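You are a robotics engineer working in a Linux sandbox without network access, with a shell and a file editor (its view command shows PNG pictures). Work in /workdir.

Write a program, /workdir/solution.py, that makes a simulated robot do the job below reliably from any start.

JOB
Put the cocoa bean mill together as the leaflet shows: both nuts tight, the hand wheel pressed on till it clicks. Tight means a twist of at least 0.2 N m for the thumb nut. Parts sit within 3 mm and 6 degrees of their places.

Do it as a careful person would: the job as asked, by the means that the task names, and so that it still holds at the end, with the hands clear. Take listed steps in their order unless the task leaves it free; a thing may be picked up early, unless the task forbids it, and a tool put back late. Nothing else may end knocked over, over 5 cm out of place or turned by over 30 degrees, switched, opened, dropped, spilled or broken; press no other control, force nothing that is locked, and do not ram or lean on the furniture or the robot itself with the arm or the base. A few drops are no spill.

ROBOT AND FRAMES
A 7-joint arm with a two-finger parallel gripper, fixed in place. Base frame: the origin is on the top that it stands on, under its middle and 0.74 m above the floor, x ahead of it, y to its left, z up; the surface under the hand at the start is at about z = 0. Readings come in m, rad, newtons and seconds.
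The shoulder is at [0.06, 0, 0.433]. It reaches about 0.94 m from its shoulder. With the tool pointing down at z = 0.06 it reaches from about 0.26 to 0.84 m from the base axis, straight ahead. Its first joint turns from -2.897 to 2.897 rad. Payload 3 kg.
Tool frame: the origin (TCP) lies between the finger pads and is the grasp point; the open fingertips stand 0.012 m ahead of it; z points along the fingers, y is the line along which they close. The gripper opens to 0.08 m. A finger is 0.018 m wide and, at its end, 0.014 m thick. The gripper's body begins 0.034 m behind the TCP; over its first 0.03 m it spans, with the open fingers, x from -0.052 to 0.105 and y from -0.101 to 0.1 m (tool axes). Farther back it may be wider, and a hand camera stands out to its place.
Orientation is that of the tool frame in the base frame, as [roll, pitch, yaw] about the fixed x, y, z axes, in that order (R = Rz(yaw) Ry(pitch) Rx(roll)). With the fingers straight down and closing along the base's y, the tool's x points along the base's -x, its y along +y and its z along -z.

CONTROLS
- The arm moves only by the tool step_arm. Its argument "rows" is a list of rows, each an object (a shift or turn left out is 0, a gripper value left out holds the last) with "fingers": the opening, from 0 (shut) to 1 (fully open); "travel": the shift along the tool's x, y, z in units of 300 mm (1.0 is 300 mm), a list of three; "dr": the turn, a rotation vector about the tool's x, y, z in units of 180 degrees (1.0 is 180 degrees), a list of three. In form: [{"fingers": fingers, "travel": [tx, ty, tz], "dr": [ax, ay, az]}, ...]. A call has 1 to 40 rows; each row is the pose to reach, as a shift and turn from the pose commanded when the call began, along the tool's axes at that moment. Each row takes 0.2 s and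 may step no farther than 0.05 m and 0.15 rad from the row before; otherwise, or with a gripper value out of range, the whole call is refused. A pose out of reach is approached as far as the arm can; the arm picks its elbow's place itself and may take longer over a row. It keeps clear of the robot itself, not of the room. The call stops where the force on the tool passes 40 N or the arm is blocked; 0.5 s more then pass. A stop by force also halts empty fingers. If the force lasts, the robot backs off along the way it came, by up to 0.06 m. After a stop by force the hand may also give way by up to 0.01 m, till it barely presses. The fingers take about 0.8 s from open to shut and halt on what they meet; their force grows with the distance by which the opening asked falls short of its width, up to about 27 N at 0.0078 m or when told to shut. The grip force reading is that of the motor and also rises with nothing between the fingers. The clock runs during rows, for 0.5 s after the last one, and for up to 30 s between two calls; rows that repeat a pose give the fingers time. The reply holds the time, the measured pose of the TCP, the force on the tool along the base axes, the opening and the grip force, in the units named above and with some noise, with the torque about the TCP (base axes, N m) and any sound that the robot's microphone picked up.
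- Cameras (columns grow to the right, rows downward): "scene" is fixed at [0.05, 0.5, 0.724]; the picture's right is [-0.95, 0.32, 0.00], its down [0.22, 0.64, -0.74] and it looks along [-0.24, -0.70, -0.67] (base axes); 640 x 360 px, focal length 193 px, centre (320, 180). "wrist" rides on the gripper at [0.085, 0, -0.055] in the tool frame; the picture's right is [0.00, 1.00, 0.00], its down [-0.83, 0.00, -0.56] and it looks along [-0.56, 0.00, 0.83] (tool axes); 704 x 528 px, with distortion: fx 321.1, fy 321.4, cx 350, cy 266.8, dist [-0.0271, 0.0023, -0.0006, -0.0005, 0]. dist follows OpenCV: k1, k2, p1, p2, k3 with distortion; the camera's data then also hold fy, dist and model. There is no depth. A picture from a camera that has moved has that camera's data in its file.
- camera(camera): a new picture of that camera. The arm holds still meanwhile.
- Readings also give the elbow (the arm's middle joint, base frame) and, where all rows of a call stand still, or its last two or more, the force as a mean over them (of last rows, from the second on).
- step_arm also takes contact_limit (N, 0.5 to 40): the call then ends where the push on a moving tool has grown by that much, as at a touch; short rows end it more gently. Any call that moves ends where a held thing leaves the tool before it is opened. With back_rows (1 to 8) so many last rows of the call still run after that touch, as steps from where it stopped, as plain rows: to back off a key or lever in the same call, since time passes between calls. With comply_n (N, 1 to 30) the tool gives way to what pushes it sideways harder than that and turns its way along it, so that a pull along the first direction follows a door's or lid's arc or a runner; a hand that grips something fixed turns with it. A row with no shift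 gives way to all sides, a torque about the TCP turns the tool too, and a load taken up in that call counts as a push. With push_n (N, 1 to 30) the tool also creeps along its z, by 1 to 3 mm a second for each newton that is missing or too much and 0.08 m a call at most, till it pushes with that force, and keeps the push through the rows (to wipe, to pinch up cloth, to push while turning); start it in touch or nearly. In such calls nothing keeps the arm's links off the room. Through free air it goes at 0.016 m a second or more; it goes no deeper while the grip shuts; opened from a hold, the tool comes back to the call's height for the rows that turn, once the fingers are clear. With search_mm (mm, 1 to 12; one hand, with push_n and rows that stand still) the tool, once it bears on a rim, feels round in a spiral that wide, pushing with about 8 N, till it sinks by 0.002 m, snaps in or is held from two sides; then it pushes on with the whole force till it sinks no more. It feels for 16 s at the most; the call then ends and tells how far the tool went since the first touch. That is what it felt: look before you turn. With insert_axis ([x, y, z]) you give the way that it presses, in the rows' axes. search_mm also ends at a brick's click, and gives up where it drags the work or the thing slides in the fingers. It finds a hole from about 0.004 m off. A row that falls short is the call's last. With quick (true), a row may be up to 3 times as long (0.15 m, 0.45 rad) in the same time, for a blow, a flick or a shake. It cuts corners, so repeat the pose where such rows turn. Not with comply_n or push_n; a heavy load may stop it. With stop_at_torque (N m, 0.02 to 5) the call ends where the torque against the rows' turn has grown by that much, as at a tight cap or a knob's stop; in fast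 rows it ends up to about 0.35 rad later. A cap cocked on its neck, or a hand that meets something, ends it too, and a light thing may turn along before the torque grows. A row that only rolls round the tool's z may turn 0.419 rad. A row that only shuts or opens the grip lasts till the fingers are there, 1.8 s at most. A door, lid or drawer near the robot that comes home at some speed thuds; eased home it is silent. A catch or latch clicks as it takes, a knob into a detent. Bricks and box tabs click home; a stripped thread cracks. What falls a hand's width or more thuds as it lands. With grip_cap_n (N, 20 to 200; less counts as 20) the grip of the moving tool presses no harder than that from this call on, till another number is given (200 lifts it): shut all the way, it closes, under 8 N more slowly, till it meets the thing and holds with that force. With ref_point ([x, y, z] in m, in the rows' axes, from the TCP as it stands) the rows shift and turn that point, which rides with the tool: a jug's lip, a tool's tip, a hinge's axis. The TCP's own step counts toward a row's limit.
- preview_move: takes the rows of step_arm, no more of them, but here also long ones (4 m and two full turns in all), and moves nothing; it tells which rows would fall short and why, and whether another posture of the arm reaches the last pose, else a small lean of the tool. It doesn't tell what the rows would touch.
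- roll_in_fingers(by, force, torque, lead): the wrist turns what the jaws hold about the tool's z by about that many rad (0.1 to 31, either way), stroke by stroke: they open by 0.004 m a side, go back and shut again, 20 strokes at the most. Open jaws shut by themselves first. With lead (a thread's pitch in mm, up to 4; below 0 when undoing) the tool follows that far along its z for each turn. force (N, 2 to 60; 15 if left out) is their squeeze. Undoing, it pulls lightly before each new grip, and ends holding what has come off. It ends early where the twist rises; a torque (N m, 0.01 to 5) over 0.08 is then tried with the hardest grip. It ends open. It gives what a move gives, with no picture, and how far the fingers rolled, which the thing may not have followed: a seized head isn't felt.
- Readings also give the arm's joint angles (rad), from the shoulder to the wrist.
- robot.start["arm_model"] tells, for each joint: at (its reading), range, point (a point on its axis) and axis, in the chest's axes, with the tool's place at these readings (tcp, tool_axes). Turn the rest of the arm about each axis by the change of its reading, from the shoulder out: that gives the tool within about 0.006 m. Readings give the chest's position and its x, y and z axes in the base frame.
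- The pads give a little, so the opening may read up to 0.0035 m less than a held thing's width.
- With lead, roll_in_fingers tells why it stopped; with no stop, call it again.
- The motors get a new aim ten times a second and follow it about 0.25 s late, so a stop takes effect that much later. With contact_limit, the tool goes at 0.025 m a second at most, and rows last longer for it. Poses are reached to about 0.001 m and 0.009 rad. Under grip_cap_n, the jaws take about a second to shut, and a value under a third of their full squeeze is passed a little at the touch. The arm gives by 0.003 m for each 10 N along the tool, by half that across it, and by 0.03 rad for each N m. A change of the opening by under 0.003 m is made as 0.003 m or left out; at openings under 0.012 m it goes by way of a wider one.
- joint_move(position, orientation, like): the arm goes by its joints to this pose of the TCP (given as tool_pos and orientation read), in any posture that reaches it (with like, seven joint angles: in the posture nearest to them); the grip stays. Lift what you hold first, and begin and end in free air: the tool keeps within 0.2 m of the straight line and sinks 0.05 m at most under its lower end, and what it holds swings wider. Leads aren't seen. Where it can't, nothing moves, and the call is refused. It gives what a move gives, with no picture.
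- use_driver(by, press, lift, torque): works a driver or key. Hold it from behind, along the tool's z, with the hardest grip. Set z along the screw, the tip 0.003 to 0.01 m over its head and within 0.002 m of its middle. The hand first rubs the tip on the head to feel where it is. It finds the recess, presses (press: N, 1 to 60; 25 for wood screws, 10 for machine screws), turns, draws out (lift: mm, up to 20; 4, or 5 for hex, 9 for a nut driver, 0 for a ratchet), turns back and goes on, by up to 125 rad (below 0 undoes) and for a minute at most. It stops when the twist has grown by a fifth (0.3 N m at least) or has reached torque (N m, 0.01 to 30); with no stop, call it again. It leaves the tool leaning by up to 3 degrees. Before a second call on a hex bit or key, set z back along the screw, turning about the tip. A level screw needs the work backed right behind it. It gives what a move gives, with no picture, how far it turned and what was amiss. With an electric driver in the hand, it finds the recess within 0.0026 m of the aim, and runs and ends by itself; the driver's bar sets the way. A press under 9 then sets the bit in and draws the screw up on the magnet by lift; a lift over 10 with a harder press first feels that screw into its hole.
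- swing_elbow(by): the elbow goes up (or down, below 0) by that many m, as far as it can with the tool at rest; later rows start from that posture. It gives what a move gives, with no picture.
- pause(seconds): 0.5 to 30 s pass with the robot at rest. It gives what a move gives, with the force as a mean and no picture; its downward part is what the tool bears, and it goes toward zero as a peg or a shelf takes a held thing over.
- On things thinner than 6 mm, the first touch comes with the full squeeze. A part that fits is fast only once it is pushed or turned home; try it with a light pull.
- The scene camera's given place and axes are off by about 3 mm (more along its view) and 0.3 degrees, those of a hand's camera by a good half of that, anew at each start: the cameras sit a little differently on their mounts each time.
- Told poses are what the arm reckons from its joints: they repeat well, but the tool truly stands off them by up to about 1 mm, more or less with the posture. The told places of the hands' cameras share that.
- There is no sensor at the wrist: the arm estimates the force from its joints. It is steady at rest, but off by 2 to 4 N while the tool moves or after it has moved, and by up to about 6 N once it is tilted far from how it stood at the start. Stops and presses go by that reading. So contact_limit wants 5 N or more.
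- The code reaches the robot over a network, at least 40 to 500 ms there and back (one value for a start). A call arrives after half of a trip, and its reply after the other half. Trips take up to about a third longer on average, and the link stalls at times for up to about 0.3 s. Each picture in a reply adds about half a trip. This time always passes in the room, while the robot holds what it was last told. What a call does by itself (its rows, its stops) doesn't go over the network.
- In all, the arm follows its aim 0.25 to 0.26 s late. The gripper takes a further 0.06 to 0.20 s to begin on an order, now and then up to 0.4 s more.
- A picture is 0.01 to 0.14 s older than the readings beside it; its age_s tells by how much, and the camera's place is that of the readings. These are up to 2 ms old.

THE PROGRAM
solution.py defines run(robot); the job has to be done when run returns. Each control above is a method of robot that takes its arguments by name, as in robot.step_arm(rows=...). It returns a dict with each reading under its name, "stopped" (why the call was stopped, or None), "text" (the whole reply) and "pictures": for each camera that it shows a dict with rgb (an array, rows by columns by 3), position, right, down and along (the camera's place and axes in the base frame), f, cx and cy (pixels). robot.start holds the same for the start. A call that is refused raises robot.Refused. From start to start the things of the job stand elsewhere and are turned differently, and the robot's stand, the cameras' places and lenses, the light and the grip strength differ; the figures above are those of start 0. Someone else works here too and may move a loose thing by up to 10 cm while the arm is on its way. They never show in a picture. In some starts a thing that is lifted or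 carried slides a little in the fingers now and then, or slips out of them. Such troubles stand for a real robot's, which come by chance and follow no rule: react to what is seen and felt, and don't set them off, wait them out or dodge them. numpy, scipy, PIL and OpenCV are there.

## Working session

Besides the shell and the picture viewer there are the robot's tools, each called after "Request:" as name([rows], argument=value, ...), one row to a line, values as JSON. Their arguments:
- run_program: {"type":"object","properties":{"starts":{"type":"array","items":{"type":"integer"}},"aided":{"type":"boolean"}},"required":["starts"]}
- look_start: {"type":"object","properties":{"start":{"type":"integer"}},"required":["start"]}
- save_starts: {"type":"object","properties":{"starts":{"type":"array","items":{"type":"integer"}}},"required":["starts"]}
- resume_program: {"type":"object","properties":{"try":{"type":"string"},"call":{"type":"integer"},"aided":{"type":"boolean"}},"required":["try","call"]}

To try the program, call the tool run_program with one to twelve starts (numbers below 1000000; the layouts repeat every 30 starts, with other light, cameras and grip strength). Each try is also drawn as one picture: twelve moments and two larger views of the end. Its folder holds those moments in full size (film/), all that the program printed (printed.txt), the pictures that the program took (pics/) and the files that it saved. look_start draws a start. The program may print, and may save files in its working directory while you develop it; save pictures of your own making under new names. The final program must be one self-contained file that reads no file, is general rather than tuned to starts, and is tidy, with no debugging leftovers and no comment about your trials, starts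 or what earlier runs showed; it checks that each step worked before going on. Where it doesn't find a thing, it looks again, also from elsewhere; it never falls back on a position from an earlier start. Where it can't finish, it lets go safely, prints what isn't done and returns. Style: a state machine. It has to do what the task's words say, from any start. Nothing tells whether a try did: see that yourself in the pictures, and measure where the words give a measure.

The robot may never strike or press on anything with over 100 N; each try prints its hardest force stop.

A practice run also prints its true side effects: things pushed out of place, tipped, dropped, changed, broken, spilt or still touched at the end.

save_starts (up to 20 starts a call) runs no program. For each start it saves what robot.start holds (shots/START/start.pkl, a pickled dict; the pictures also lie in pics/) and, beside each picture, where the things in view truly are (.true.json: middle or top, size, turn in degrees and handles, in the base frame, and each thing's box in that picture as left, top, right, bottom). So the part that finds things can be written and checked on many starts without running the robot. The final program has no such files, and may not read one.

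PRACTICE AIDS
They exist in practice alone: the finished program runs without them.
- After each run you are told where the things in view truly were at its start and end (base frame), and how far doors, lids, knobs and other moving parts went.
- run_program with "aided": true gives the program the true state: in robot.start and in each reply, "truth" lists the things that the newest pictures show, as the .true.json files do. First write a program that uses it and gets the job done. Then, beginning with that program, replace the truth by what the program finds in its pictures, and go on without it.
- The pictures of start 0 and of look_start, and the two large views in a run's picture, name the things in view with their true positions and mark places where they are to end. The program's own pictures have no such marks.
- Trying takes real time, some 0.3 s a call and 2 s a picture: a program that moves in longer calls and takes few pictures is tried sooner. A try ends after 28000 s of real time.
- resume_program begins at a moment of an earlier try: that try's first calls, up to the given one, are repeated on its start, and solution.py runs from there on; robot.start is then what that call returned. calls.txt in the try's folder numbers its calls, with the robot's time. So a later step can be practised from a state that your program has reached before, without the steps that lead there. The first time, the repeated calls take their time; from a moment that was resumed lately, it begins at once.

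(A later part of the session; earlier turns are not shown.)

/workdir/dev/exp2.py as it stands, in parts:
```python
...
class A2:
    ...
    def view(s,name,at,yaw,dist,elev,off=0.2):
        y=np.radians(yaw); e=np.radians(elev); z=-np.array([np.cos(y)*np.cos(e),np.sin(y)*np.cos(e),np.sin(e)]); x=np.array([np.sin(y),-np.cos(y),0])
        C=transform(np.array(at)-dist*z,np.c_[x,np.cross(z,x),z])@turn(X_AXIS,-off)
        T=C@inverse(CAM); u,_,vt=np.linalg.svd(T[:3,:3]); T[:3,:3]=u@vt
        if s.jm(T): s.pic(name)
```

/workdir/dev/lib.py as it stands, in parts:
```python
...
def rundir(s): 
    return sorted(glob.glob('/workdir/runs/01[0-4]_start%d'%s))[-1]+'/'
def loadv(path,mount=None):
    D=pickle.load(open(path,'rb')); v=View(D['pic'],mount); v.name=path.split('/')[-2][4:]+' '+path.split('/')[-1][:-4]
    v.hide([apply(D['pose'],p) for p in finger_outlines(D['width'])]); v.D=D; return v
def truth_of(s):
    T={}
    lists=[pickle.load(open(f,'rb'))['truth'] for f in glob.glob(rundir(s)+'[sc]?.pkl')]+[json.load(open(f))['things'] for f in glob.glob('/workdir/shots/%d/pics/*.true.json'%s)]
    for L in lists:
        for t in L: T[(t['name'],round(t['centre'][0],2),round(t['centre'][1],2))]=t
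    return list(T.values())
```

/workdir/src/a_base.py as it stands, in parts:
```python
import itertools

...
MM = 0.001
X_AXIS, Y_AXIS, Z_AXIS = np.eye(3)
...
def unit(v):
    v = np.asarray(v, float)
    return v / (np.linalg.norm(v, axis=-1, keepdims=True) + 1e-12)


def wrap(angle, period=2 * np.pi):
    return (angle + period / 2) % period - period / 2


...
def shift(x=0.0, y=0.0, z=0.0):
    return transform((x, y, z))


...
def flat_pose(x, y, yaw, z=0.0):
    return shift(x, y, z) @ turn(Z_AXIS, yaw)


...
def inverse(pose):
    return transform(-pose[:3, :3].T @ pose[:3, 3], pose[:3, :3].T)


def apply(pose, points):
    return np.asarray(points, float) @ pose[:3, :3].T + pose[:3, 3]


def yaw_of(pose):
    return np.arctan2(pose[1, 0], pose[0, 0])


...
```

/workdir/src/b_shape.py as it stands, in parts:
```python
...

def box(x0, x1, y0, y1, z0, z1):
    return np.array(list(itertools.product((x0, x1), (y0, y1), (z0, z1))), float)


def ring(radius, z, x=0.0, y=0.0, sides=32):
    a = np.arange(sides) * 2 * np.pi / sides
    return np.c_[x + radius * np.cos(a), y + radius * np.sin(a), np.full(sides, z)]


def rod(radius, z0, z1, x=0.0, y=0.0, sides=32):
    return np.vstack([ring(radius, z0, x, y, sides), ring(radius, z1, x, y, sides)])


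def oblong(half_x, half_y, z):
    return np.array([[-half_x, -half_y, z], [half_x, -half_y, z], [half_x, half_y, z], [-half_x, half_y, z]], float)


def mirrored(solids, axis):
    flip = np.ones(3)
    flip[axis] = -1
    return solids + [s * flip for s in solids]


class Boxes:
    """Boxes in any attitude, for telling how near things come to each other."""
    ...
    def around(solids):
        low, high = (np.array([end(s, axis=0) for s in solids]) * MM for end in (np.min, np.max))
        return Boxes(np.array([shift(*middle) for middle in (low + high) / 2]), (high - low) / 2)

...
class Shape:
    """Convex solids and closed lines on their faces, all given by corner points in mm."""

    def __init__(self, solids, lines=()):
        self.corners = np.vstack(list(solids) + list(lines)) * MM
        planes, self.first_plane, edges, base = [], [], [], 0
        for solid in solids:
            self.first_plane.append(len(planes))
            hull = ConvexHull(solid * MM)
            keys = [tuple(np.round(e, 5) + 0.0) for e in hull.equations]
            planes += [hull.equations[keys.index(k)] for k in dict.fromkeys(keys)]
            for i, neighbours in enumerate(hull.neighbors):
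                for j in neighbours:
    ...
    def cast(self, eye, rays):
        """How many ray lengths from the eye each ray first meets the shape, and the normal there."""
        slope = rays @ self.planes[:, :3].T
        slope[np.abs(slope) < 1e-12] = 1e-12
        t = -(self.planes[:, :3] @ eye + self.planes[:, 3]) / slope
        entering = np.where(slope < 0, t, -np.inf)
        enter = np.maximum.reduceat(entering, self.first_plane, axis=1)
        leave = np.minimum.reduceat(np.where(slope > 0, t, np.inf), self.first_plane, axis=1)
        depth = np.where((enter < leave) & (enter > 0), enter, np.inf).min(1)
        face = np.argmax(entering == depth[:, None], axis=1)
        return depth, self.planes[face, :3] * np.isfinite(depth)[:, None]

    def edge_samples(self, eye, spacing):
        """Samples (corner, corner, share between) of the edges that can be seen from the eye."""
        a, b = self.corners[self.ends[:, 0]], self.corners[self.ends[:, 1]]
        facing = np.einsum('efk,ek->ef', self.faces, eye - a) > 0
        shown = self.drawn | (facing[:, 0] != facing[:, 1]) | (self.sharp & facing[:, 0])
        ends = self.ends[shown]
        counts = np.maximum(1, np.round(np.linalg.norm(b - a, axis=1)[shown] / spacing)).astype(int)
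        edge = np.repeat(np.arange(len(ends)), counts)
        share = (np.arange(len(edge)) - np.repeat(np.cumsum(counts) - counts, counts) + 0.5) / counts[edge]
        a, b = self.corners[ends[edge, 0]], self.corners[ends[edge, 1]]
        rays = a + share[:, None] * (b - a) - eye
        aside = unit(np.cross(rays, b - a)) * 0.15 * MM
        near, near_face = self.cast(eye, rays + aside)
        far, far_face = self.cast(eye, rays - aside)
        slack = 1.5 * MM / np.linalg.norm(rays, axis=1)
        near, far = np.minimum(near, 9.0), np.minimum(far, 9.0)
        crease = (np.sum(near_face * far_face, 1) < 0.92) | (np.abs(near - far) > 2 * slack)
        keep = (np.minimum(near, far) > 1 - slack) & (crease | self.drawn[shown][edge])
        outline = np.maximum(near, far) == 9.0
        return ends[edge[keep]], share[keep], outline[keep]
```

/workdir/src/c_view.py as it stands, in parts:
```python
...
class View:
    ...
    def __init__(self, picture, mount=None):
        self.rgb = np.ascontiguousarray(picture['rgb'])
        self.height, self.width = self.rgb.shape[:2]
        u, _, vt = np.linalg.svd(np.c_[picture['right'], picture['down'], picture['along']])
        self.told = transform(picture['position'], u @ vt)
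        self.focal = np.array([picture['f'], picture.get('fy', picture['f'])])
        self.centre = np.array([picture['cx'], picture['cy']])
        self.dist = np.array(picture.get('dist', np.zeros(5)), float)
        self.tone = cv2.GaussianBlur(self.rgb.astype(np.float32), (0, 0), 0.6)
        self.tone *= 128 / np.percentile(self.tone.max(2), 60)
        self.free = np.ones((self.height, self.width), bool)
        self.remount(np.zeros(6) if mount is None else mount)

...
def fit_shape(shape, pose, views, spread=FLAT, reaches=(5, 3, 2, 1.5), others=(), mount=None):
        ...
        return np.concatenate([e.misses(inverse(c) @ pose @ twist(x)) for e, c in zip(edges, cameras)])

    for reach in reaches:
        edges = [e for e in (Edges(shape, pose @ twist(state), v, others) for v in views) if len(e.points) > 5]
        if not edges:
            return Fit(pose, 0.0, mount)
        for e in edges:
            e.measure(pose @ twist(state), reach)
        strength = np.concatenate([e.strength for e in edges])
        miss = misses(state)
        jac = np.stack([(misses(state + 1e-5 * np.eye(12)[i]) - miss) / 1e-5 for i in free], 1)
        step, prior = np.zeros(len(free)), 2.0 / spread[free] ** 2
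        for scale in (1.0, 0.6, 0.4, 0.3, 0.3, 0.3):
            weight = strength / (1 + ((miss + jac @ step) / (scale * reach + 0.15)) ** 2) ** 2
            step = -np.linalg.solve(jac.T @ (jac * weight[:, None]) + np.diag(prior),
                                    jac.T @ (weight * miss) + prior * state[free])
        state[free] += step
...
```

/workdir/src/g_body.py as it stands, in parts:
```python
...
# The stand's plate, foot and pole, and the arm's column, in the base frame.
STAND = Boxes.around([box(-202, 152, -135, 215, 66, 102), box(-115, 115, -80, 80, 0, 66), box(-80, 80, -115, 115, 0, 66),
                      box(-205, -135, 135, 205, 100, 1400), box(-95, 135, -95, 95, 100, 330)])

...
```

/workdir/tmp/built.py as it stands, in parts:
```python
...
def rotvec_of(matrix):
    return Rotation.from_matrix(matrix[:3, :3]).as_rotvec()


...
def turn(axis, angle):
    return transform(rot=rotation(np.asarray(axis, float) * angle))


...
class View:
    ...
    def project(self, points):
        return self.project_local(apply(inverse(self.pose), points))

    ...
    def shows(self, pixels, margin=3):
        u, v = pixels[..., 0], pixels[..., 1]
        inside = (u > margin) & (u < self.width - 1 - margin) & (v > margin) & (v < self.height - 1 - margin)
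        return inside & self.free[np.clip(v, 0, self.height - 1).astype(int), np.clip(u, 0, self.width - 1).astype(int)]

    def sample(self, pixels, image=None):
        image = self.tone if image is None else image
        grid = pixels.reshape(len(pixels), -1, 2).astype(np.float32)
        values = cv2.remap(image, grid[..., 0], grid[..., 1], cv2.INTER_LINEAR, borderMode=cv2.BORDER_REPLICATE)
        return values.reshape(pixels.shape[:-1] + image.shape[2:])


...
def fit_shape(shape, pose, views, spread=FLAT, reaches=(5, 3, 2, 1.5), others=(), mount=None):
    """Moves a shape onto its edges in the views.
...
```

View /workdir/tmp/a.png

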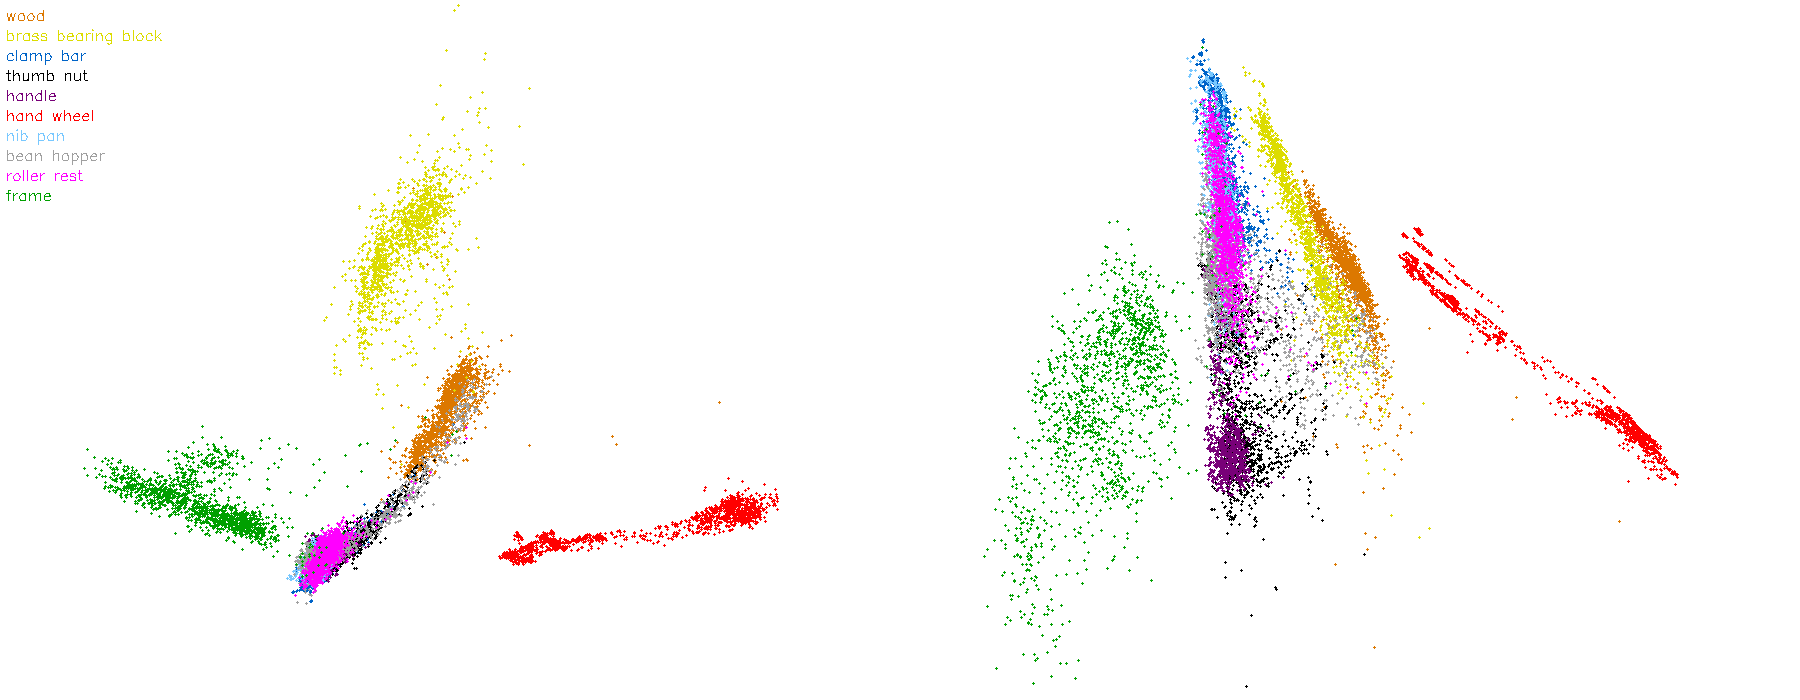

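```bash
cd /workdir && python3 - <<'EOF'
s=open('src/b_shape.py').read()
s=s.replace('''    """Convex solids and closed lines on their faces, all given by corner points in mm."""

    def __init__(self, solids, lines=()):
''','''    """Convex solids by their colour, and closed lines on their faces, all given by corner points in mm."""

    def __init__(self, coloured, lines=()):
        solids = [solid for group in coloured.values() for solid in group]
        self.colours = np.array([colour for colour, group in coloured.items() for _ in group])
        self.pieces = [solid * MM for solid in solids]
''')
s=s.replace('''"""How many ray lengths from the eye each ray first meets the shape, and the normal there."""''','''"""How many ray lengths from the eye each ray first meets the shape, with the normal and colour there."""''')
s=s.replace('''        return depth, self.planes[face, :3] * np.isfinite(depth)[:, None]
''','''        solid = np.searchsorted(self.first_plane, face, side='right') - 1
        return depth, self.planes[face, :3] * np.isfinite(depth)[:, None], self.colours[solid]
''')
s=s.replace('near, near_face = self.cast','near, near_face, _ = self.cast').replace('far, far_face = self.cast','far, far_face, _ = self.cast')
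s=s.replace('''def box(x0''','''WOOD, STEEL, BLACK, BRASS, RED, GREEN = range(6)


def box(x0''',1)
open('src/b_shape.py','w').write(s)
EOF
cat > src/d_parts.py <<'EOF'
# --------------------------------------------------------------------------
# The mill, in mm. Its own axes: x toward the hand wheel, y to the back, z up
# --------------------------------------------------------------------------

STUD_X, STUD_TOP = 51.0, 110.0
WALL_TOP = 61.8
ROLLER_Y, ROLLER_Z = 18.3, 74.6


def lying(points):
    """Lays a solid that was built along z along x."""
    return points[:, [2, 0, 1]]


def rounded(half_x, half_y, radius, z):
    a = np.radians([0, 30, 60, 90])
    arc = np.c_[half_x - radius + radius * np.cos(a), half_y - radius + radius * np.sin(a), np.full(4, z)]
    return np.vstack([arc, (arc * (-1, 1, 1))[::-1], arc * (-1, -1, 1), (arc * (1, -1, 1))[::-1]])


FRAME = Shape({
    GREEN: [box(-81.8, 81.8, -56, 56, 0, 5.6), box(-43.2, 43.2, 49.8, 52, 5.6, 40)]
    + mirrored([box(43.2, 58.8, -51.7, 51.7, 5.6, WALL_TOP)]
               + mirrored([box(43.2, 58.8, 33.8, 41, WALL_TOP, 85.8)], 1), 0)
    + mirrored([box(-43.2, 43.2, 36.1, 40.4, 40, 50), box(-43.2, 43.2, 46.9, 52, 40, 50),
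                box(-43.2, 43.2, 36.1, 52, 40, 44)], 1),
    STEEL: mirrored([np.vstack([rod(3.9, WALL_TOP, STUD_TOP - 1.5, STUD_X, 0, 16), ring(3, STUD_TOP, STUD_X, 0, 16)])]
                    + mirrored([rod(5.8, 5.6, 10.8, 71.2, 44.1, 12)], 1), 0)})
BLOCK = Shape({
    BRASS: [box(-8, 8, -33, 33, 0, 7.8), box(-8, 8, -12, 12, 7.8, 18)]
    + mirrored([np.vstack([box(-8, 8, 24.4, 33, 7.8, 15), box(-8, 8, 26.1, 33, 15, 18)[1::2]])], 1)},
    [oblong(4.4, 4.4, 18), oblong(4.4, 4.4, 0)])
BAR = Shape({STEEL: [box(-8, 8, -33, 33, 0, 12)]}, [ring(4.75, 12, sides=20), ring(4.75, 0, sides=20)])
NUT = Shape({BLACK: [rod(13.3, 3, 15), rod(7, 0, 3, sides=20)]}, [ring(4.1, 15, sides=20), ring(4.1, 0, sides=20)])
ROLLER_STEEL = [lying(solid) for solid in [rod(18, -24.8, 24.8), rod(5, -60, 60, sides=20)]
                + mirrored([rod(8, 39.2, 41, sides=20)], 2)]
IDLE_ROLLER = Shape({STEEL: ROLLER_STEEL})
DRIVE_ROLLER = Shape({STEEL: ROLLER_STEEL, BRASS: [lying(np.vstack([rod(4, 60, 75, sides=20), ring(2.8, 78, sides=20)]))]})
WHEEL = Shape({RED: [rod(28.7, 16, 27.2, sides=48), rod(11, 0, 16)]})
HOPPER = Shape({
    STEEL: mirrored([box(-41.7, 41.7, 42.3, 45, 0, 55.3)], 1)
    + [box(-33, 33, -45, 45, 53.3, 55.3), np.vstack([oblong(25, 12.3, 55.3), oblong(34, 51.3, 100.5)])],
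    BLACK: [box(-32.4, 32.4, -5.8, 5.8, 99, 107.2)]},
    [oblong(31, 48, 100.5)])
PAN = Shape({STEEL: [np.vstack([rounded(41.2, 47.8, 3.7, 0), rounded(41.2, 47.8, 3.7, 29.8)])],
             BLACK: [box(-8.6, 8.6, -69.5, -47, 8, 26.3)]}, [rounded(38.8, 45.4, 2.7, 29.8)])
REST = Shape({
    STEEL: [box(-61.8, 61.8, -50, 50, 0, 6)]
    + mirrored([box(46, 58, -27, 27, 6, 30), box(46, 58, -50, 50, 6, 22)]
               + mirrored([box(46, 58, 39, 50, 6, 30)], 1), 0)})
LEAFLET = Shape({STEEL: [np.vstack([oblong(210, 96.5, 0), box(-210, 210, 37, 39, 264, 265)])]})


EOF
cat > src/e_find.py <<'EOF'
# --------------------------------------------------------------------------
# Finding things that stand on the table
# --------------------------------------------------------------------------

# Each hue's stretch in (log red/green, log green/blue), measured from the table's wood.
HUES = {WOOD: ((-0.09, -0.17), (0.06, 0.1)), STEEL: ((-0.35, -0.5), (-0.27, -0.4)), BRASS: ((-0.2, 0.24), (-0.03, 0.8)),
        RED: ((0.15, -0.43), (0.85, -0.3)), GREEN: ((-0.5, -0.33), (-0.95, -0.15))}


def colour_shares(view):
    """For each pixel, how far it has each of the colours: (rows, columns, 6)."""
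    level = np.log(cv2.GaussianBlur(view.rgb.astype(np.float32), (0, 0), 0.8) + 4)
    hue = level[..., :2] - level[..., 1:]
    wooden = (hue[..., 0] > 0.2) & (hue[..., 1] > 0.3) & (hue[..., 1] < 0.75) & view.free
    wood = np.median(level[wooden], 0) if wooden.mean() > 0.02 else np.log([160, 112, 65], dtype=np.float32)
    hue -= wood[:2] - wood[1:]
    shares = np.zeros(hue.shape[:2] + (6,), np.float32)
    for colour, (a, b) in HUES.items():
        along, off = np.subtract(b, a, dtype=np.float32), hue - np.float32(a)
        off -= np.clip(off @ along / (along @ along), 0, 1)[..., None] * along
        shares[..., colour] = np.exp(-np.linalg.norm(off, axis=2) / 0.03)
    shares /= shares.sum(2, keepdims=True) + 1e-30
    light = level[..., 1] - wood[1]
    shares[..., BLACK] = shares[..., STEEL] * np.clip((0.25 - light) / 0.4, 0, 1)
    shares[..., STEEL] *= np.clip((light + 0.75) / 0.35, 0, 1)
    return shares


class Stencil:
    """Spots and edges that a shape shows from above when it lies in a given way."""

    def __init__(self, shape, lie=None, ringed=True, keep=lambda points: points[:, 2] > -1):
        self.shape, self.lie = shape, np.eye(4) if lie is None else lie
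        corners, back = apply(self.lie, shape.corners), inverse(self.lie)
        low, high = corners.min(0)[:2] - 0.012, corners.max(0)[:2] + 0.012
        grid = np.stack(np.meshgrid(*(np.arange(a, b, 0.002) for a, b in zip(low, high)), [0.0]), -1)[:, :, 0]
        top = np.array([0, 0, 30.0])
        depth, _, colours = shape.cast(apply(back, top), (grid.reshape(-1, 3) - top) @ back[:3, :3].T)
        hit = np.isfinite(depth)
        spots = grid.reshape(-1, 3) + np.where(hit, 1 - depth, 0)[:, None] * top
        outside = cv2.distanceTransform((~hit).reshape(grid.shape[:2]).astype(np.uint8), cv2.DIST_L2, 3).ravel()
        colours = np.where(hit, colours, np.where(ringed & (outside > 2.2) & (outside < 5), WOOD, -1))
        colours[~keep(spots)] = -1
        main = np.bincount(colours[colours > WOOD]).argmax()
        chosen, weights = [], []
        for colour in np.unique(colours[colours >= 0]):
            own = np.flatnonzero(colours == colour)
            count = min(len(own), 70 if colour in (WOOD, main) else 15)
            chosen.append(np.random.default_rng(0).choice(own, count, replace=False))
            weights.append(np.full(count, (1.0 if colour in (WOOD, main) else min(0.6, len(own) / 50)) / count))
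        chosen, weights = np.concatenate(chosen), np.concatenate(weights)
        self.main, self.spots, self.colours, self.weights = main, spots[chosen], colours[chosen], weights / weights.sum()
        self.radius = np.linalg.norm(self.spots[:, :2], axis=1).max()
        ends, share, _ = shape.edge_samples(apply(back, top + (0.01, 0.02, 0)), self.radius / 14)
        a, b = corners[ends[:, 0]], corners[ends[:, 1]]
        points = a + share[:, None] * (b - a)
        level = (np.abs(unit(b - a)[:, 2]) < 0.9) & keep(points)
        self.edges, self.normals = points[level], np.arctan2(b[level, 0] - a[level, 0], a[level, 1] - b[level, 1])


class Chart:
    """A view laid flat on the table, as colour shares and edge directions."""

    CELL, REACH = 0.002, 1.5

    def __init__(self, view):
        self.view = view
        span = min(self.REACH * view.eye[2], 0.7)
        self.origin = view.eye[:2] - span
        self.size = int(2 * span / self.CELL)
        axis = np.arange(self.size) * self.CELL
        points = np.stack(np.meshgrid(self.origin[0] + axis, self.origin[1] + axis, [0.0]), -1)[:, :, 0]
        pixels = view.project(points)
        seen = view.shows(pixels) & (unit(points - view.eye) @ view.pose[:3, 2] > 0.55)
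        shares = colour_shares(view)
        shares = np.dstack([view.sample(pixels, np.ascontiguousarray(shares[..., i:i + 3])) for i in (0, 3)])
        flat = np.log(view.sample(pixels) + 10)
        dx, dy = (cv2.Sobel(flat, cv2.CV_32F, *order) / 8 for order in ((1, 0), (0, 1)))
        doubled = np.dstack([np.sum(dx * dx - dy * dy, 2), np.sum(2 * dx * dy, 2)])
        doubled /= np.linalg.norm(doubled, axis=2, keepdims=True) + 0.006
        self.layers = np.dstack([shares, cv2.GaussianBlur(doubled, (0, 0), 0.8)]) * seen[..., None]
        self.layers[[0, -1]] = self.layers[:, [0, -1]] = 0

    def cast_down(self, points):
        """The cells on which points appear."""
        eye = self.view.eye
        scale = eye[2] / np.maximum(eye[2] - points[..., 2:], 0.01)
        return (eye[:2] + (points[..., :2] - eye[:2]) * scale - self.origin) / self.CELL

    def without(self, things):
        """A copy in which the given (shape, pose) pairs are blanked."""
        blank = np.zeros((self.size, self.size), np.uint8)
        for shape, pose in things:
            for piece in shape.pieces:
                cells = np.clip(self.cast_down(apply(pose, piece)), -2e4, 2e4)
                cv2.fillConvexPoly(blank, cv2.convexHull(np.round(cells).astype(np.int32)), 1)
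        chart = copy.copy(self)
        chart.layers = self.layers.copy()
        chart.layers[blank > 0] = np.eye(8)[WOOD] * 0.7
        return chart

    def cells(self, places, points):
        cos, sin = np.cos(places[:, 2:]), np.sin(places[:, 2:])
        x = places[:, :1] + cos * points[:, 0] - sin * points[:, 1]
        y = places[:, 1:2] + sin * points[:, 0] + cos * points[:, 1]
        cells = self.cast_down(np.stack([x, y, np.broadcast_to(points[:, 2], x.shape)], -1))
        cells = np.clip(cells + 0.5, 0, self.size - 1).astype(int)
        return cells[..., 1], cells[..., 0]

    def scores(self, stencil, places):
        """How well the stencil matches at places (x, y, yaw), up to about 1."""
        colour = self.layers[(*self.cells(places, stencil.spots), stencil.colours)] @ stencil.weights
        rows, columns = self.cells(places, stencil.edges)
        angle = 2 * (stencil.normals + places[:, 2:])
        edge = self.layers[rows, columns, 6] * np.cos(angle) + self.layers[rows, columns, 7] * np.sin(angle)
        return 0.65 * colour + 0.6 * edge.mean(1)

    def search(self, stencil, turns, count=3):
        """The best few places for a stencil, as (score, pose)."""
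        step = float(np.clip(stencil.radius / 9, 0.003, 0.012))
        axis = np.arange(0, self.size * self.CELL, step)
        places = np.stack(np.meshgrid(self.origin[0] + axis, self.origin[1] + axis, [0.0]), -1).reshape(-1, 3)
        main = stencil.spots[stencil.colours == stencil.main]
        middle = self.cells(places, np.array([[0, 0, main[:, 2].mean()]]))
        near, far = (2 * int(r / self.CELL) + 1 for r in (0.4 * stencil.radius, 1.2 * stencil.radius))
        likely = cv2.blur(self.layers[..., stencil.main], (near, near))[middle][:, 0] > 0.08
        places = places[likely & (cv2.blur(self.layers[..., WOOD], (far, far))[middle][:, 0] > 0.15)]
        yaw_step = step / stencil.radius * 1.5
        yaws = np.arange(0, max(turns, 1e-6), yaw_step)
        places = (places[:, None] + yaws[:, None] * Z_AXIS).reshape(-1, 3)
        moves = np.array(list(itertools.product((0, -1, 1), repeat=3))) * (step, step, yaw_step)
        found = []
        if len(places):
            scores = np.concatenate([self.scores(stencil, p) for p in np.array_split(places, len(places) // 4000 + 1)])
            while len(found) < count and scores.max() > 0.3:
                best = places[scores.argmax()]
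                close = np.linalg.norm(places[:, :2] - best[:2], axis=1) < 0.6 * stencil.radius
                beam = places[close][np.argsort(-scores[close])[:30]]
                scores[close] = 0
                for share in (0.5, 0.25, 0.12):
                    beam = (beam[:, None] + share * moves).reshape(-1, 3)
                    fine = self.scores(stencil, beam)
                    beam = beam[np.argsort(-fine)[:30]]
                found.append((fine.max(), flat_pose(*beam[0]) @ stencil.lie))
        return found


EOF
sed -i 's/^import itertools/import copy\nimport itertools/' src/a_base.py
python3 - <<'EOF'
s=open('/workdir/src/g_body.py').read()
s=s.replace('''STAND = Boxes.around([box(-202, 152, -135, 215, 66, 102), box(-115, 115, -80, 80, 0, 66), box(-80, 80, -115, 115, 0, 66),
                      box(-205, -135, 135, 205, 100, 1400), box(-95, 135, -95, 95, 100, 330)])''','''STAND = Shape({BLACK: [box(-202, 152, -135, 215, 66, 102), box(-115, 115, -80, 80, 0, 66),
                       box(-80, 80, -115, 115, 0, 66), box(-205, -135, 135, 205, 100, 1400),
                       box(-95, 135, -95, 95, 100, 330)]})''')
open('/workdir/src/g_body.py','w').write(s)
EOF
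cat > dev/det1.py <<'EOF'
from lib import *
import time
ST={'frame':(Stencil(FRAME),np.pi),'roller rest':(Stencil(REST),np.pi),'bean hopper':(Stencil(HOPPER),np.pi),'nib pan':(Stencil(PAN),2*np.pi),'hand wheel':(Stencil(WHEEL),0),
'brass bearing block':(Stencil(BLOCK),np.pi),'clamp bar':(Stencil(BAR),np.pi),'thumb nut':(Stencil(NUT),0),'drive roller':(Stencil(DRIVE_ROLLER,shift(z=0.027),False),2*np.pi),'idle roller':(Stencil(IDLE_ROLLER,shift(z=0.027),False),np.pi),
'leaflet':(Stencil(LEAFLET,shift(y=0.0965),keep=lambda p:p[:,1]<0.03),2*np.pi)}
def tpose(t):
    y=np.radians(t['yaw']); n=t['name']
    if 'roller' in n and n!='roller rest': return flat_pose(*t['centre'][:2],y+np.pi/2,0.027)
    return flat_pose(*t['centre'][:2],y)@shift(y=0.011 if n=='nib pan' else 0)
if __name__=='__main__':
  print({k:(len(s.spots),len(s.edges)) for k,(s,_) in ST.items()})
  R={k:[] for k in ST}; tm={k:0 for k in ST}
  for s in map(int,sys.argv[1:]):
    T=truth_of(s); V=[loadv(f) for f in sorted(glob.glob(rundir(s)+'s?.pkl'))]; t0=time.time(); C=[Chart(v) for v in V]; tc=time.time()-t0
    L=[tpose(t) for t in T if t['name']=='leaflet'][0]
    for k,(st,turns) in ST.items():
        t0=time.time()
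        found=sorted([f for c in C for f in c.without([(STAND,np.eye(4))]+([(LEAFLET,L)] if k not in('leaflet','frame') else [])).search(st,turns,4)],key=lambda f:-f[0]); tm[k]+=time.time()-t0
        tp=[tpose(t) for t in T if t['name']==k]
        if k=='frame': tp=[found[0][1]]
        good=[max([f[0] for f in found if np.linalg.norm((f[1]-p)[:2,3])<0.015 and (turns==0 or abs(wrap(yaw_of(f[1])-yaw_of(p),turns))<0.15)]+[0]) for p in tp]
        bad=max([f[0] for f in found if all(np.linalg.norm((f[1]-p)[:2,3])>0.03 for p in tp)]+[0])
        R[k].append((min(good),bad))
  for k in R: print('%-20s'%k,'t%.1f'%(tm[k]/len(R[k])),' '.join('%2d/%2d'%(a*100,b*100) for a,b in R[k]))
  print(tc)
EOF
time python3 dev/det1.py 0 1 2 3 4 5 7 10 17 18
```

```text
{'frame': (155, 354), 'roller rest': (140, 156), 'bean hopper': (155, 176), 'nib pan': (155, 147), 'hand wheel': (140, 48), 'brass bearing block': (140, 96), 'clamp bar': (140, 72), 'thumb nut': (140, 84), 'drive roller': (85, 103), 'idle roller': (70, 109), 'leaflet': (140, 35)}
frame                t1.3 92/49 93/47 92/49 94/51 93/45 93/52 93/49 92/50 93/48 94/39
roller rest          t1.9 95/75 90/79 87/75 93/73 92/74 96/76 93/74 90/73 90/74 81/71
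bean hopper          t2.1 91/66 90/70 88/66 85/69 85/65 86/65 91/72 87/69 85/65 94/67
nib pan              t3.6 94/70 97/71 96/73 92/70 96/71 93/69 92/79 95/71 100/78 97/65
hand wheel           t0.2 103/ 0 98/ 0 102/ 0 98/ 0 103/ 0 103/ 0 105/45 101/ 0 98/ 0 94/ 0
brass bearing block  t0.5 89/52 86/60 87/53 88/56 87/52 89/63 89/54 88/61 88/49 86/ 0
clamp bar            t2.6 107/73 104/75 100/78 99/85 105/76 107/80 103/77 108/75 104/79 100/71
thumb nut            t0.4 105/66 104/80 102/70 103/77 105/76 104/81 100/73 105/65 101/75 101/77
drive roller         t2.3  0/51  0/54  0/61  0/61  0/64  0/52  0/57 67/64  0/61  0/58
idle roller          t1.7  0/76 77/75 75/76  0/73 76/78 77/73 78/75 75/78  0/78 79/74
leaflet              t5.8 103/95 84/93 106/91 101/98 106/94 108/97 101/97 105/95 108/92 108/96
0.1609783172607422
real	3m50.443s
user	6m20.800s
sys	0m0.682s
```

```bash
cd /workdir && python3 - <<'EOF'
s=open('src/e_find.py').read()
i=s.index("    def cells(self, places, points):")
s=s[:i]+'''    def cells(self, places, points):
        """Where in the flattened layers points fall when they are put at each of the places (x, y, yaw)."""
        eye = self.view.eye
        scale = (eye[2] / np.maximum(eye[2] - points[:, 2], 0.01) / self.CELL).astype(np.float32)
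        weights = np.c_[places[:, :2] - eye[:2], np.cos(places[:, 2]), np.sin(places[:, 2])].astype(np.float32)
        x, y, one, nil = points[:, 0], points[:, 1], np.ones(len(points)), np.zeros(len(points))
        column, row = (np.clip(weights @ (np.float32(terms) * scale) + (self.size / 2 + 0.5), 0, self.size - 1)
                       .astype(np.int32) for terms in ([one, nil, x, -y], [nil, one, y, x]))
        return (row * self.size + column) * 8

    def colour_scores(self, stencil, places, thin=1):
        weights = np.float32(stencil.weights[::thin] / stencil.weights[::thin].sum())
        return self.layers.take(self.cells(places, stencil.spots[::thin]) + stencil.colours[::thin]) @ weights

    def scores(self, stencil, places):
        """How well the stencil matches at the places, up to about 1."""
        cells, angle = self.cells(places, stencil.edges), np.float32(2 * (stencil.normals + places[:, 2:]))
        edge = self.layers.take(cells + 6) * np.cos(angle) + self.layers.take(cells + 7) * np.sin(angle)
        return 0.65 * self.colour_scores(stencil, places) + 0.6 * edge.mean(1)

    def polish(self, stencil, places, step):
        """The best place near the given ones, which are about a step apart, as (score, pose)."""
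        moves = np.array(list(itertools.product((0, -1, 1), repeat=3))) * (step, step, 1.5 * step / stencil.radius)
        scores = self.scores(stencil, places)
        for share in (0.5, 0.25, 0.12):
            places = (places[np.argsort(-scores)[:16], None] + share * moves).reshape(-1, 3)
            scores = self.scores(stencil, places)
        return scores.max(), flat_pose(*places[scores.argmax()]) @ stencil.lie

    def search(self, stencil, turns, count=3):
        """The best few places for a stencil that looks the same after every `turns` rad."""
        step = float(np.clip(stencil.radius / 9, 0.003, 0.012))
        axis = np.arange(0, self.size * self.CELL, step)
        places = np.stack(np.meshgrid(self.origin[0] + axis, self.origin[1] + axis, [0.0]), -1).reshape(-1, 3)
        height = stencil.spots[stencil.colours == stencil.main, 2].mean()
        middle = self.cells(places, np.array([[0, 0, height]]))[:, 0] // 8
        for colour, reach, least in ((stencil.main, 0.4, 0.15), (WOOD, 1.2, 0.2)):
            size = 2 * int(reach * stencil.radius / self.CELL) + 1
            keep = cv2.blur(self.layers[..., colour], (size, size)).take(middle) > least
            places, middle = places[keep], middle[keep]
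        yaws = np.arange(0, max(turns, 1e-6), 1.5 * step / stencil.radius)
        places = (places[:, None] + yaws[:, None] * Z_AXIS).reshape(-1, 3)
        found = []
        if len(places):
            batches = np.array_split(places, len(places) // 2000 + 1)
            scores = np.concatenate([self.colour_scores(stencil, batch, thin=2) for batch in batches])
            while len(found) < count and scores.max() > 0.5:
                close = np.linalg.norm(places[:, :2] - places[scores.argmax(), :2], axis=1) < 0.6 * stencil.radius
                found.append(self.polish(stencil, places[close][np.argsort(-scores[close])[:200]], step))
                scores[close] = 0
        return found


'''
s=s.replace('''        span = min(self.REACH * view.eye[2], 0.7)
        self.origin = view.eye[:2] - span
        self.size = int(2 * span / self.CELL)
''','''        self.size = int(2 * min(self.REACH * view.eye[2], 0.6) / self.CELL)
        self.origin = view.eye[:2] - self.size * self.CELL / 2
''')
open('src/e_find.py','w').write(s)
EOF
cat > dev/t1.py <<'EOF'
from lib import *
# calibration on the four close views, for every layout
ST=Stencil(FRAME); out={}
for s in range(30):
    v=loadv(rundir(s)+'s0.pkl'); f=max(Chart(v).search(ST,np.pi),key=lambda f:f[0])
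    fit=fit_shape(FRAME,f[1],[v],reaches=(3,2,1.5)); F=fit.pose
    T=truth_of(s); L=[t for t in T if t['name']=='leaflet'][0]
    if apply(inverse(F),L['centre'])[1]<0: F=F@turn(Z_AXIS,np.pi)
    V=[loadv(p) for p in sorted(glob.glob(rundir(s)+'c?.pkl'))]
    if V:
        cal=fit_shape(FRAME,F,V+[v],spread=(0.01,0.01,0.001,0.002,0.002,0.05),reaches=(8,6,4,3,2,2,1.5,1.5),mount=np.zeros(6))
        sc=[round(float(fit_shape(FRAME,cal.pose,[w],reaches=(1.5,)).score),2) for w in V]
        print(s,'%.2f %.2f'%(f[0],fit.score),(cal.pose[:3,3]*1000).round(1),np.degrees(rotvec_of(cal.pose)).round(2),'%.2f'%cal.score,sc,(cal.mount[:3]*1000).round(1),np.degrees(cal.mount[3:]).round(2))
        out[s]=(cal.pose,cal.mount)
    else: out[s]=(F,np.zeros(6))
pickle.dump(out,open('tmp/cal.pk','wb'))
EOF
export OMP_NUM_THREADS=1; time python3 dev/t1.py
```

```text
0 0.93 0.72 [ 493.5 -114.8   -0.9] [ -0.04  -0.01 -45.09] 0.58 [0.61, 0.6, 0.53, 0.61] [2.4 0.2 0.9] [-0.02  0.13  0.01]
1 0.94 0.70 [467.8 282.2  -1.1] [ 0.01 -0.01 44.85] 0.58 [0.61, 0.61, 0.52, 0.6] [-0.3  0.  -2.5] [-0.14 -0.05  0.03]
2 0.93 0.68 [397.  210.4   0.3] [-0.09  0.07 44.98] 0.61 [0.63, 0.63, 0.58, 0.63] [ 1.5 -0.3  3.4] [-0.07  0.03 -0.08]
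3 0.96 0.75 [480.  268.2  -1. ] [-0.01  0.07  0.01] 0.63 [0.65, 0.66, 0.59, 0.64] [-2.5 -0.1  2.4] [-0.18 -0.09 -0.05]
4 0.93 0.71 [267.9 370.    0.1] [  0.09   0.07 -90.12] 0.60 [0.61, 0.6, 0.54, 0.65] [-0.2 -0.3  0.5] [-0.17 -0.01 -0.  ]
5 0.94 0.69 [267.4 469.9  -0.5] [  0.01   0.05 -90.27] 0.65 [0.65, 0.66, 0.61, 0.71] [-1.4 -0.3 -3.2] [-0.14  0.1   0.12]
6 0.93 0.75 [480.9 267.3   0. ] [-0.   -0.02 -0.16] 0.67 [0.65, 0.66, 0.64, 0.69] [ 0.6  0.3 -2.9] [-0.14  0.15  0.04]
7 0.93 0.75 [480.2 267.4   0.2] [ 0.01  0.04 -0.09] 0.65 [0.67, 0.66, 0.63, 0.64] [-1.1 -0.1  0.8] [-0.1  -0.08 -0.04]
8 0.95 0.69 [430.5 268.   -1.5] [ 0.02 -0.05 -0.06] 0.62 [0.64, 0.63, 0.57, 0.66] [ 0.9 -0.  -1.6] [-0.24 -0.01 -0.03]
9 0.93 0.61 [450.6 143.2  -0.8] [   0.01    0.11 -135.1 ] 0.53 [0.58, 0.57, 0.46, 0.56] [ 0.   0.9 -1.2] [-0.13  0.11  0.05]
10 0.93 0.72 [379.9   1.9   0.8] [   0.02    0.12 -134.9 ] 0.67 [0.68, 0.68, 0.61, 0.67] [0.6 1.  0.4] [-0.28  0.02 -0.03]
11 0.91 0.78 [468.1 281.6  -0.9] [-0.1   0.03 45.09] 0.66 [0.63, 0.67, 0.65, 0.68] [ 0.2 -0.3 -2.1] [-0.13  0.04  0.04]
12 0.93 0.67 [468.3 281.   -1.4] [-0.15  0.01 44.76] 0.57 [0.59, 0.6, 0.51, 0.56] [ 1.3 -0.4 -2. ] [0.03 0.16 0.07]
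13 0.93 0.74 [267.7 370.2  -0.7] [ -0.06   0.07 -89.89] 0.61 [0.68, 0.63, 0.58, 0.64] [-0.2  0.4 -1.4] [-0.11  0.2  -0.19]
14 0.94 0.73 [ 469.7 -268.2   -0.7] [ -0.01   0.05 179.77] 0.60 [0.63, 0.59, 0.53, 0.65] [-0.6  0.4  2. ] [0.05 0.21 0.15]
15 0.96 0.66 [267.9 470.5  -0.1] [  0.06   0.1  -90.21] 0.60 [0.62, 0.62, 0.55, 0.65] [ 0.2 -1.3 -2.1] [-0.27  0.03  0.02]
16 0.94 0.69 [530.8 268.3  -0.4] [ 0.07 -0.    0.12] 0.62 [0.62, 0.64, 0.57, 0.62] [ 1.1 -2.3 -0.7] [-0.08 -0.06 -0.07]
17 0.93 0.76 [530.1 167.9   0.2] [ 0.05  0.05 -0.05] 0.64 [0.64, 0.65, 0.59, 0.65] [0.2 1.9 1.9] [-0.19  0.03  0.03]
19 0.96 0.72 [ 494.1 -185.7   -0.6] [ -0.02  -0.07 -45.16] 0.62 [0.63, 0.63, 0.57, 0.64] [ 1.  -0.8 -1.4] [-0.21  0.2   0.06]
20 0.93 0.71 [521.1 143.8   0. ] [   0.11   -0.02 -134.66] 0.56 [0.62, 0.58, 0.49, 0.57] [-0.3  0.9  1.3] [-0.21 -0.02  0.  ]
21 0.94 0.68 [479.8 267.5  -0.1] [-0.11  0.04  0.01] 0.60 [0.64, 0.63, 0.53, 0.62] [-0.  -0.6 -1.8] [-0.28  0.2   0.07]
22 0.93 0.69 [ 268.  -429.8   -0.7] [  0.1   -0.02 -89.92] 0.63 [0.62, 0.66, 0.59, 0.64] [-0.4 -1.  -2.6] [-0.07  0.07  0.07]
23 0.95 0.69 [ 470.1 -267.3   -0.6] [   0.09    0.08 -179.9 ] 0.61 [0.64, 0.63, 0.54, 0.63] [-0.8  0.7 -0.8] [-0.23  0.02  0.03]
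24 0.95 0.76 [ 529.4 -150.3   -0.6] [ -0.06  -0.04 -45.13] 0.66 [0.64, 0.66, 0.62, 0.71] [ 1.8 -0.7 -0.3] [-0.04  0.17  0.04]
25 0.94 0.67 [429.6 167.3   0.3] [-0.1   0.09 -0.27] 0.50 [0.55, 0.53, 0.44, 0.5] [ 1.2 -0.6 -0.7] [-0.06 -0.1   0.05]
26 0.94 0.68 [ 525.9 -220.8    0.1] [  0.03   0.04 -45.09] 0.35 [0.16, 0.27, 0.56, 0.32] [-1.7 -0.3 -1.6] [-0.25  0.16  0.12]
27 0.93 0.69 [451.3  72.1  -1.5] [   0.12   -0.04 -134.98] 0.62 [0.66, 0.64, 0.57, 0.64] [-0.1 -0.4 -1.9] [-0.05 -0.01 -0.14]
28 0.93 0.67 [ 528.2 -221.    -2.4] [ -0.02   0.1  -45.13] 0.59 [0.61, 0.63, 0.56, 0.66] [-0.3 -0.4 -1.3] [0.01 0.09 0.03]
29 0.92 0.67 [ 267.3 -480.2    1.2] [  0.08   0.09 -90.02] 0.61 [0.64, 0.67, 0.6, 0.69] [0.  1.2 2.4] [-0.26  0.07  0.03]
real	0m30.308s
user	0m28.788s
sys	0m0.872s
```

```bash
cd /workdir && python3 - <<'EOF'
s=open('src/c_view.py').read()
s=s.replace("self.centre = np.array([picture['cx'], picture['cy']])","self.centre = np.array([picture['cx'], picture['cy']]) - 0.5")
s=s.replace("strength = np.concatenate([e.strength for e in edges])","strength = np.concatenate([e.strength * np.where(e.outline | (reach < 5), 1.0, 0.15) for e in edges])")
open('src/c_view.py','w').write(s)
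s=open('dev/t1.py').read()
s=s.replace("spread=(0.01,0.01,0.001,0.002,0.002,0.05),reaches=(8,6,4,3,2,2,1.5,1.5)","spread=(0.01,0.01,0,0,0,0.05),reaches=(14,10,7,5,3,2,2,1.5,1.5)")
s=s.replace("print(s,'%.2f %.2f'%(f[0],fit.score),(cal.pose[:3,3]*1000).round(1),np.degrees(rotvec_of(cal.pose)).round(2),'%.2f'%cal.score,sc,","print(s,(cal.pose[:2,3]*1000).round(1),np.degrees(yaw_of(cal.pose)).round(2),'%.2f'%cal.score,min(sc),")
open('dev/t1.py','w').write(s)
EOF
export OMP_NUM_THREADS=1; time python3 dev/t1.py
```

```text
0 [ 493.5 -114.8] -45.06 0.58 0.52 [2.3 0.8 0.1] [ 0.09  0.07 -0.02]
1 [467.8 282.2] 44.9 0.58 0.52 [-0.4  0.9 -3.6] [-0.01 -0.11 -0.  ]
2 [397.1 210.5] 45.01 0.60 0.58 [ 1.4 -0.6  3.6] [ 0.   -0.04 -0.1 ]
3 [480.1 268.2] 0.07 0.63 0.58 [-2.7  0.5  1.5] [-0.08 -0.13 -0.1 ]
4 [267.9 369.9] -90.1 0.60 0.54 [-0.3 -0.5  0.6] [-0.11 -0.08 -0.02]
5 [267.4 469.9] -90.24 0.64 0.6 [-1.5 -0.  -3.6] [-0.05  0.04  0.1 ]
6 [480.9 267.3] -0.12 0.67 0.64 [ 0.5  0.2 -2.9] [-0.07  0.09  0.01]
7 [480.2 267.4] -0.06 0.65 0.63 [-1.3 -0.4  0.9] [-0.05 -0.14 -0.07]
8 [430.4 268. ] -0.01 0.62 0.57 [ 0.8  1.1 -3. ] [-0.1  -0.07 -0.07]
9 [450.7 143.1] -135.07 0.52 0.46 [-0.1  1.5 -1.9] [-0.03  0.04  0.03]
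10 [380.    1.9] -134.86 0.67 0.61 [0.5 0.3 1.1] [-0.24 -0.03 -0.06]
11 [468.1 281.7] 45.12 0.65 0.63 [ 0.   0.3 -3. ] [-0.01 -0.02  0.01]
12 [468.3 281.1] 44.79 0.56 0.49 [ 1.2  0.6 -3.2] [0.18 0.11 0.03]
13 [267.8 370.2] -89.91 0.62 0.58 [-0.2  0.9 -2. ] [-0.01  0.13 -0.18]
14 [ 469.7 -268.2] 179.8 0.60 0.53 [-0.7  0.9  1.3] [0.16 0.14 0.12]
15 [267.9 470.4] -90.17 0.59 0.54 [ 0.2 -1.3 -2.2] [-0.19 -0.04 -0.  ]
16 [530.8 268.3] 0.16 0.61 0.57 [ 1.  -2.  -1.1] [ 0.03 -0.12 -0.1 ]
17 [530.2 167.9] -0.02 0.63 0.59 [0.1 1.7 2. ] [-0.13 -0.03  0.  ]
19 [ 494.1 -185.7] -45.12 0.61 0.56 [ 0.9 -0.4 -1.9] [-0.11  0.14  0.03]
20 [521.1 143.7] -134.63 0.56 0.49 [-0.4  0.8  1.2] [-0.13 -0.08 -0.02]
21 [479.8 267.6] 0.03 0.60 0.53 [-0.1 -0.6 -1.8] [-0.21  0.13  0.06]
22 [ 267.9 -429.9] -89.89 0.62 0.58 [-0.5 -0.5 -3.2] [0.04 0.01 0.05]
23 [ 470.  -267.4] -179.89 0.60 0.53 [-0.9  1.1 -1.4] [-0.13 -0.06  0.03]
24 [ 529.4 -150.2] -45.08 0.65 0.62 [ 1.7 -0.3 -0.9] [0.06 0.1  0.01]
25 [429.7 167.4] -0.24 0.49 0.43 [ 1.1 -0.8 -0.4] [ 0.   -0.17  0.02]
26 [ 529.  -220.9] -44.98 0.60 0.57 [-1.   2.5 -0.1] [-0.09 -0.14 -0.07]
27 [451.3  72.1] -135.0 0.61 0.56 [-0.1  0.7 -3.2] [ 0.09 -0.1  -0.12]
28 [ 528.3 -221. ] -45.09 0.58 0.53 [-0.5  1.3 -3.5] [0.19 0.03 0.  ]
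29 [ 267.3 -480.3] -90.02 0.61 0.6 [-0.1  0.3  3.4] [-0.24  0.    0.  ]
real	0m32.871s
user	0m32.084s
sys	0m0.793s
```

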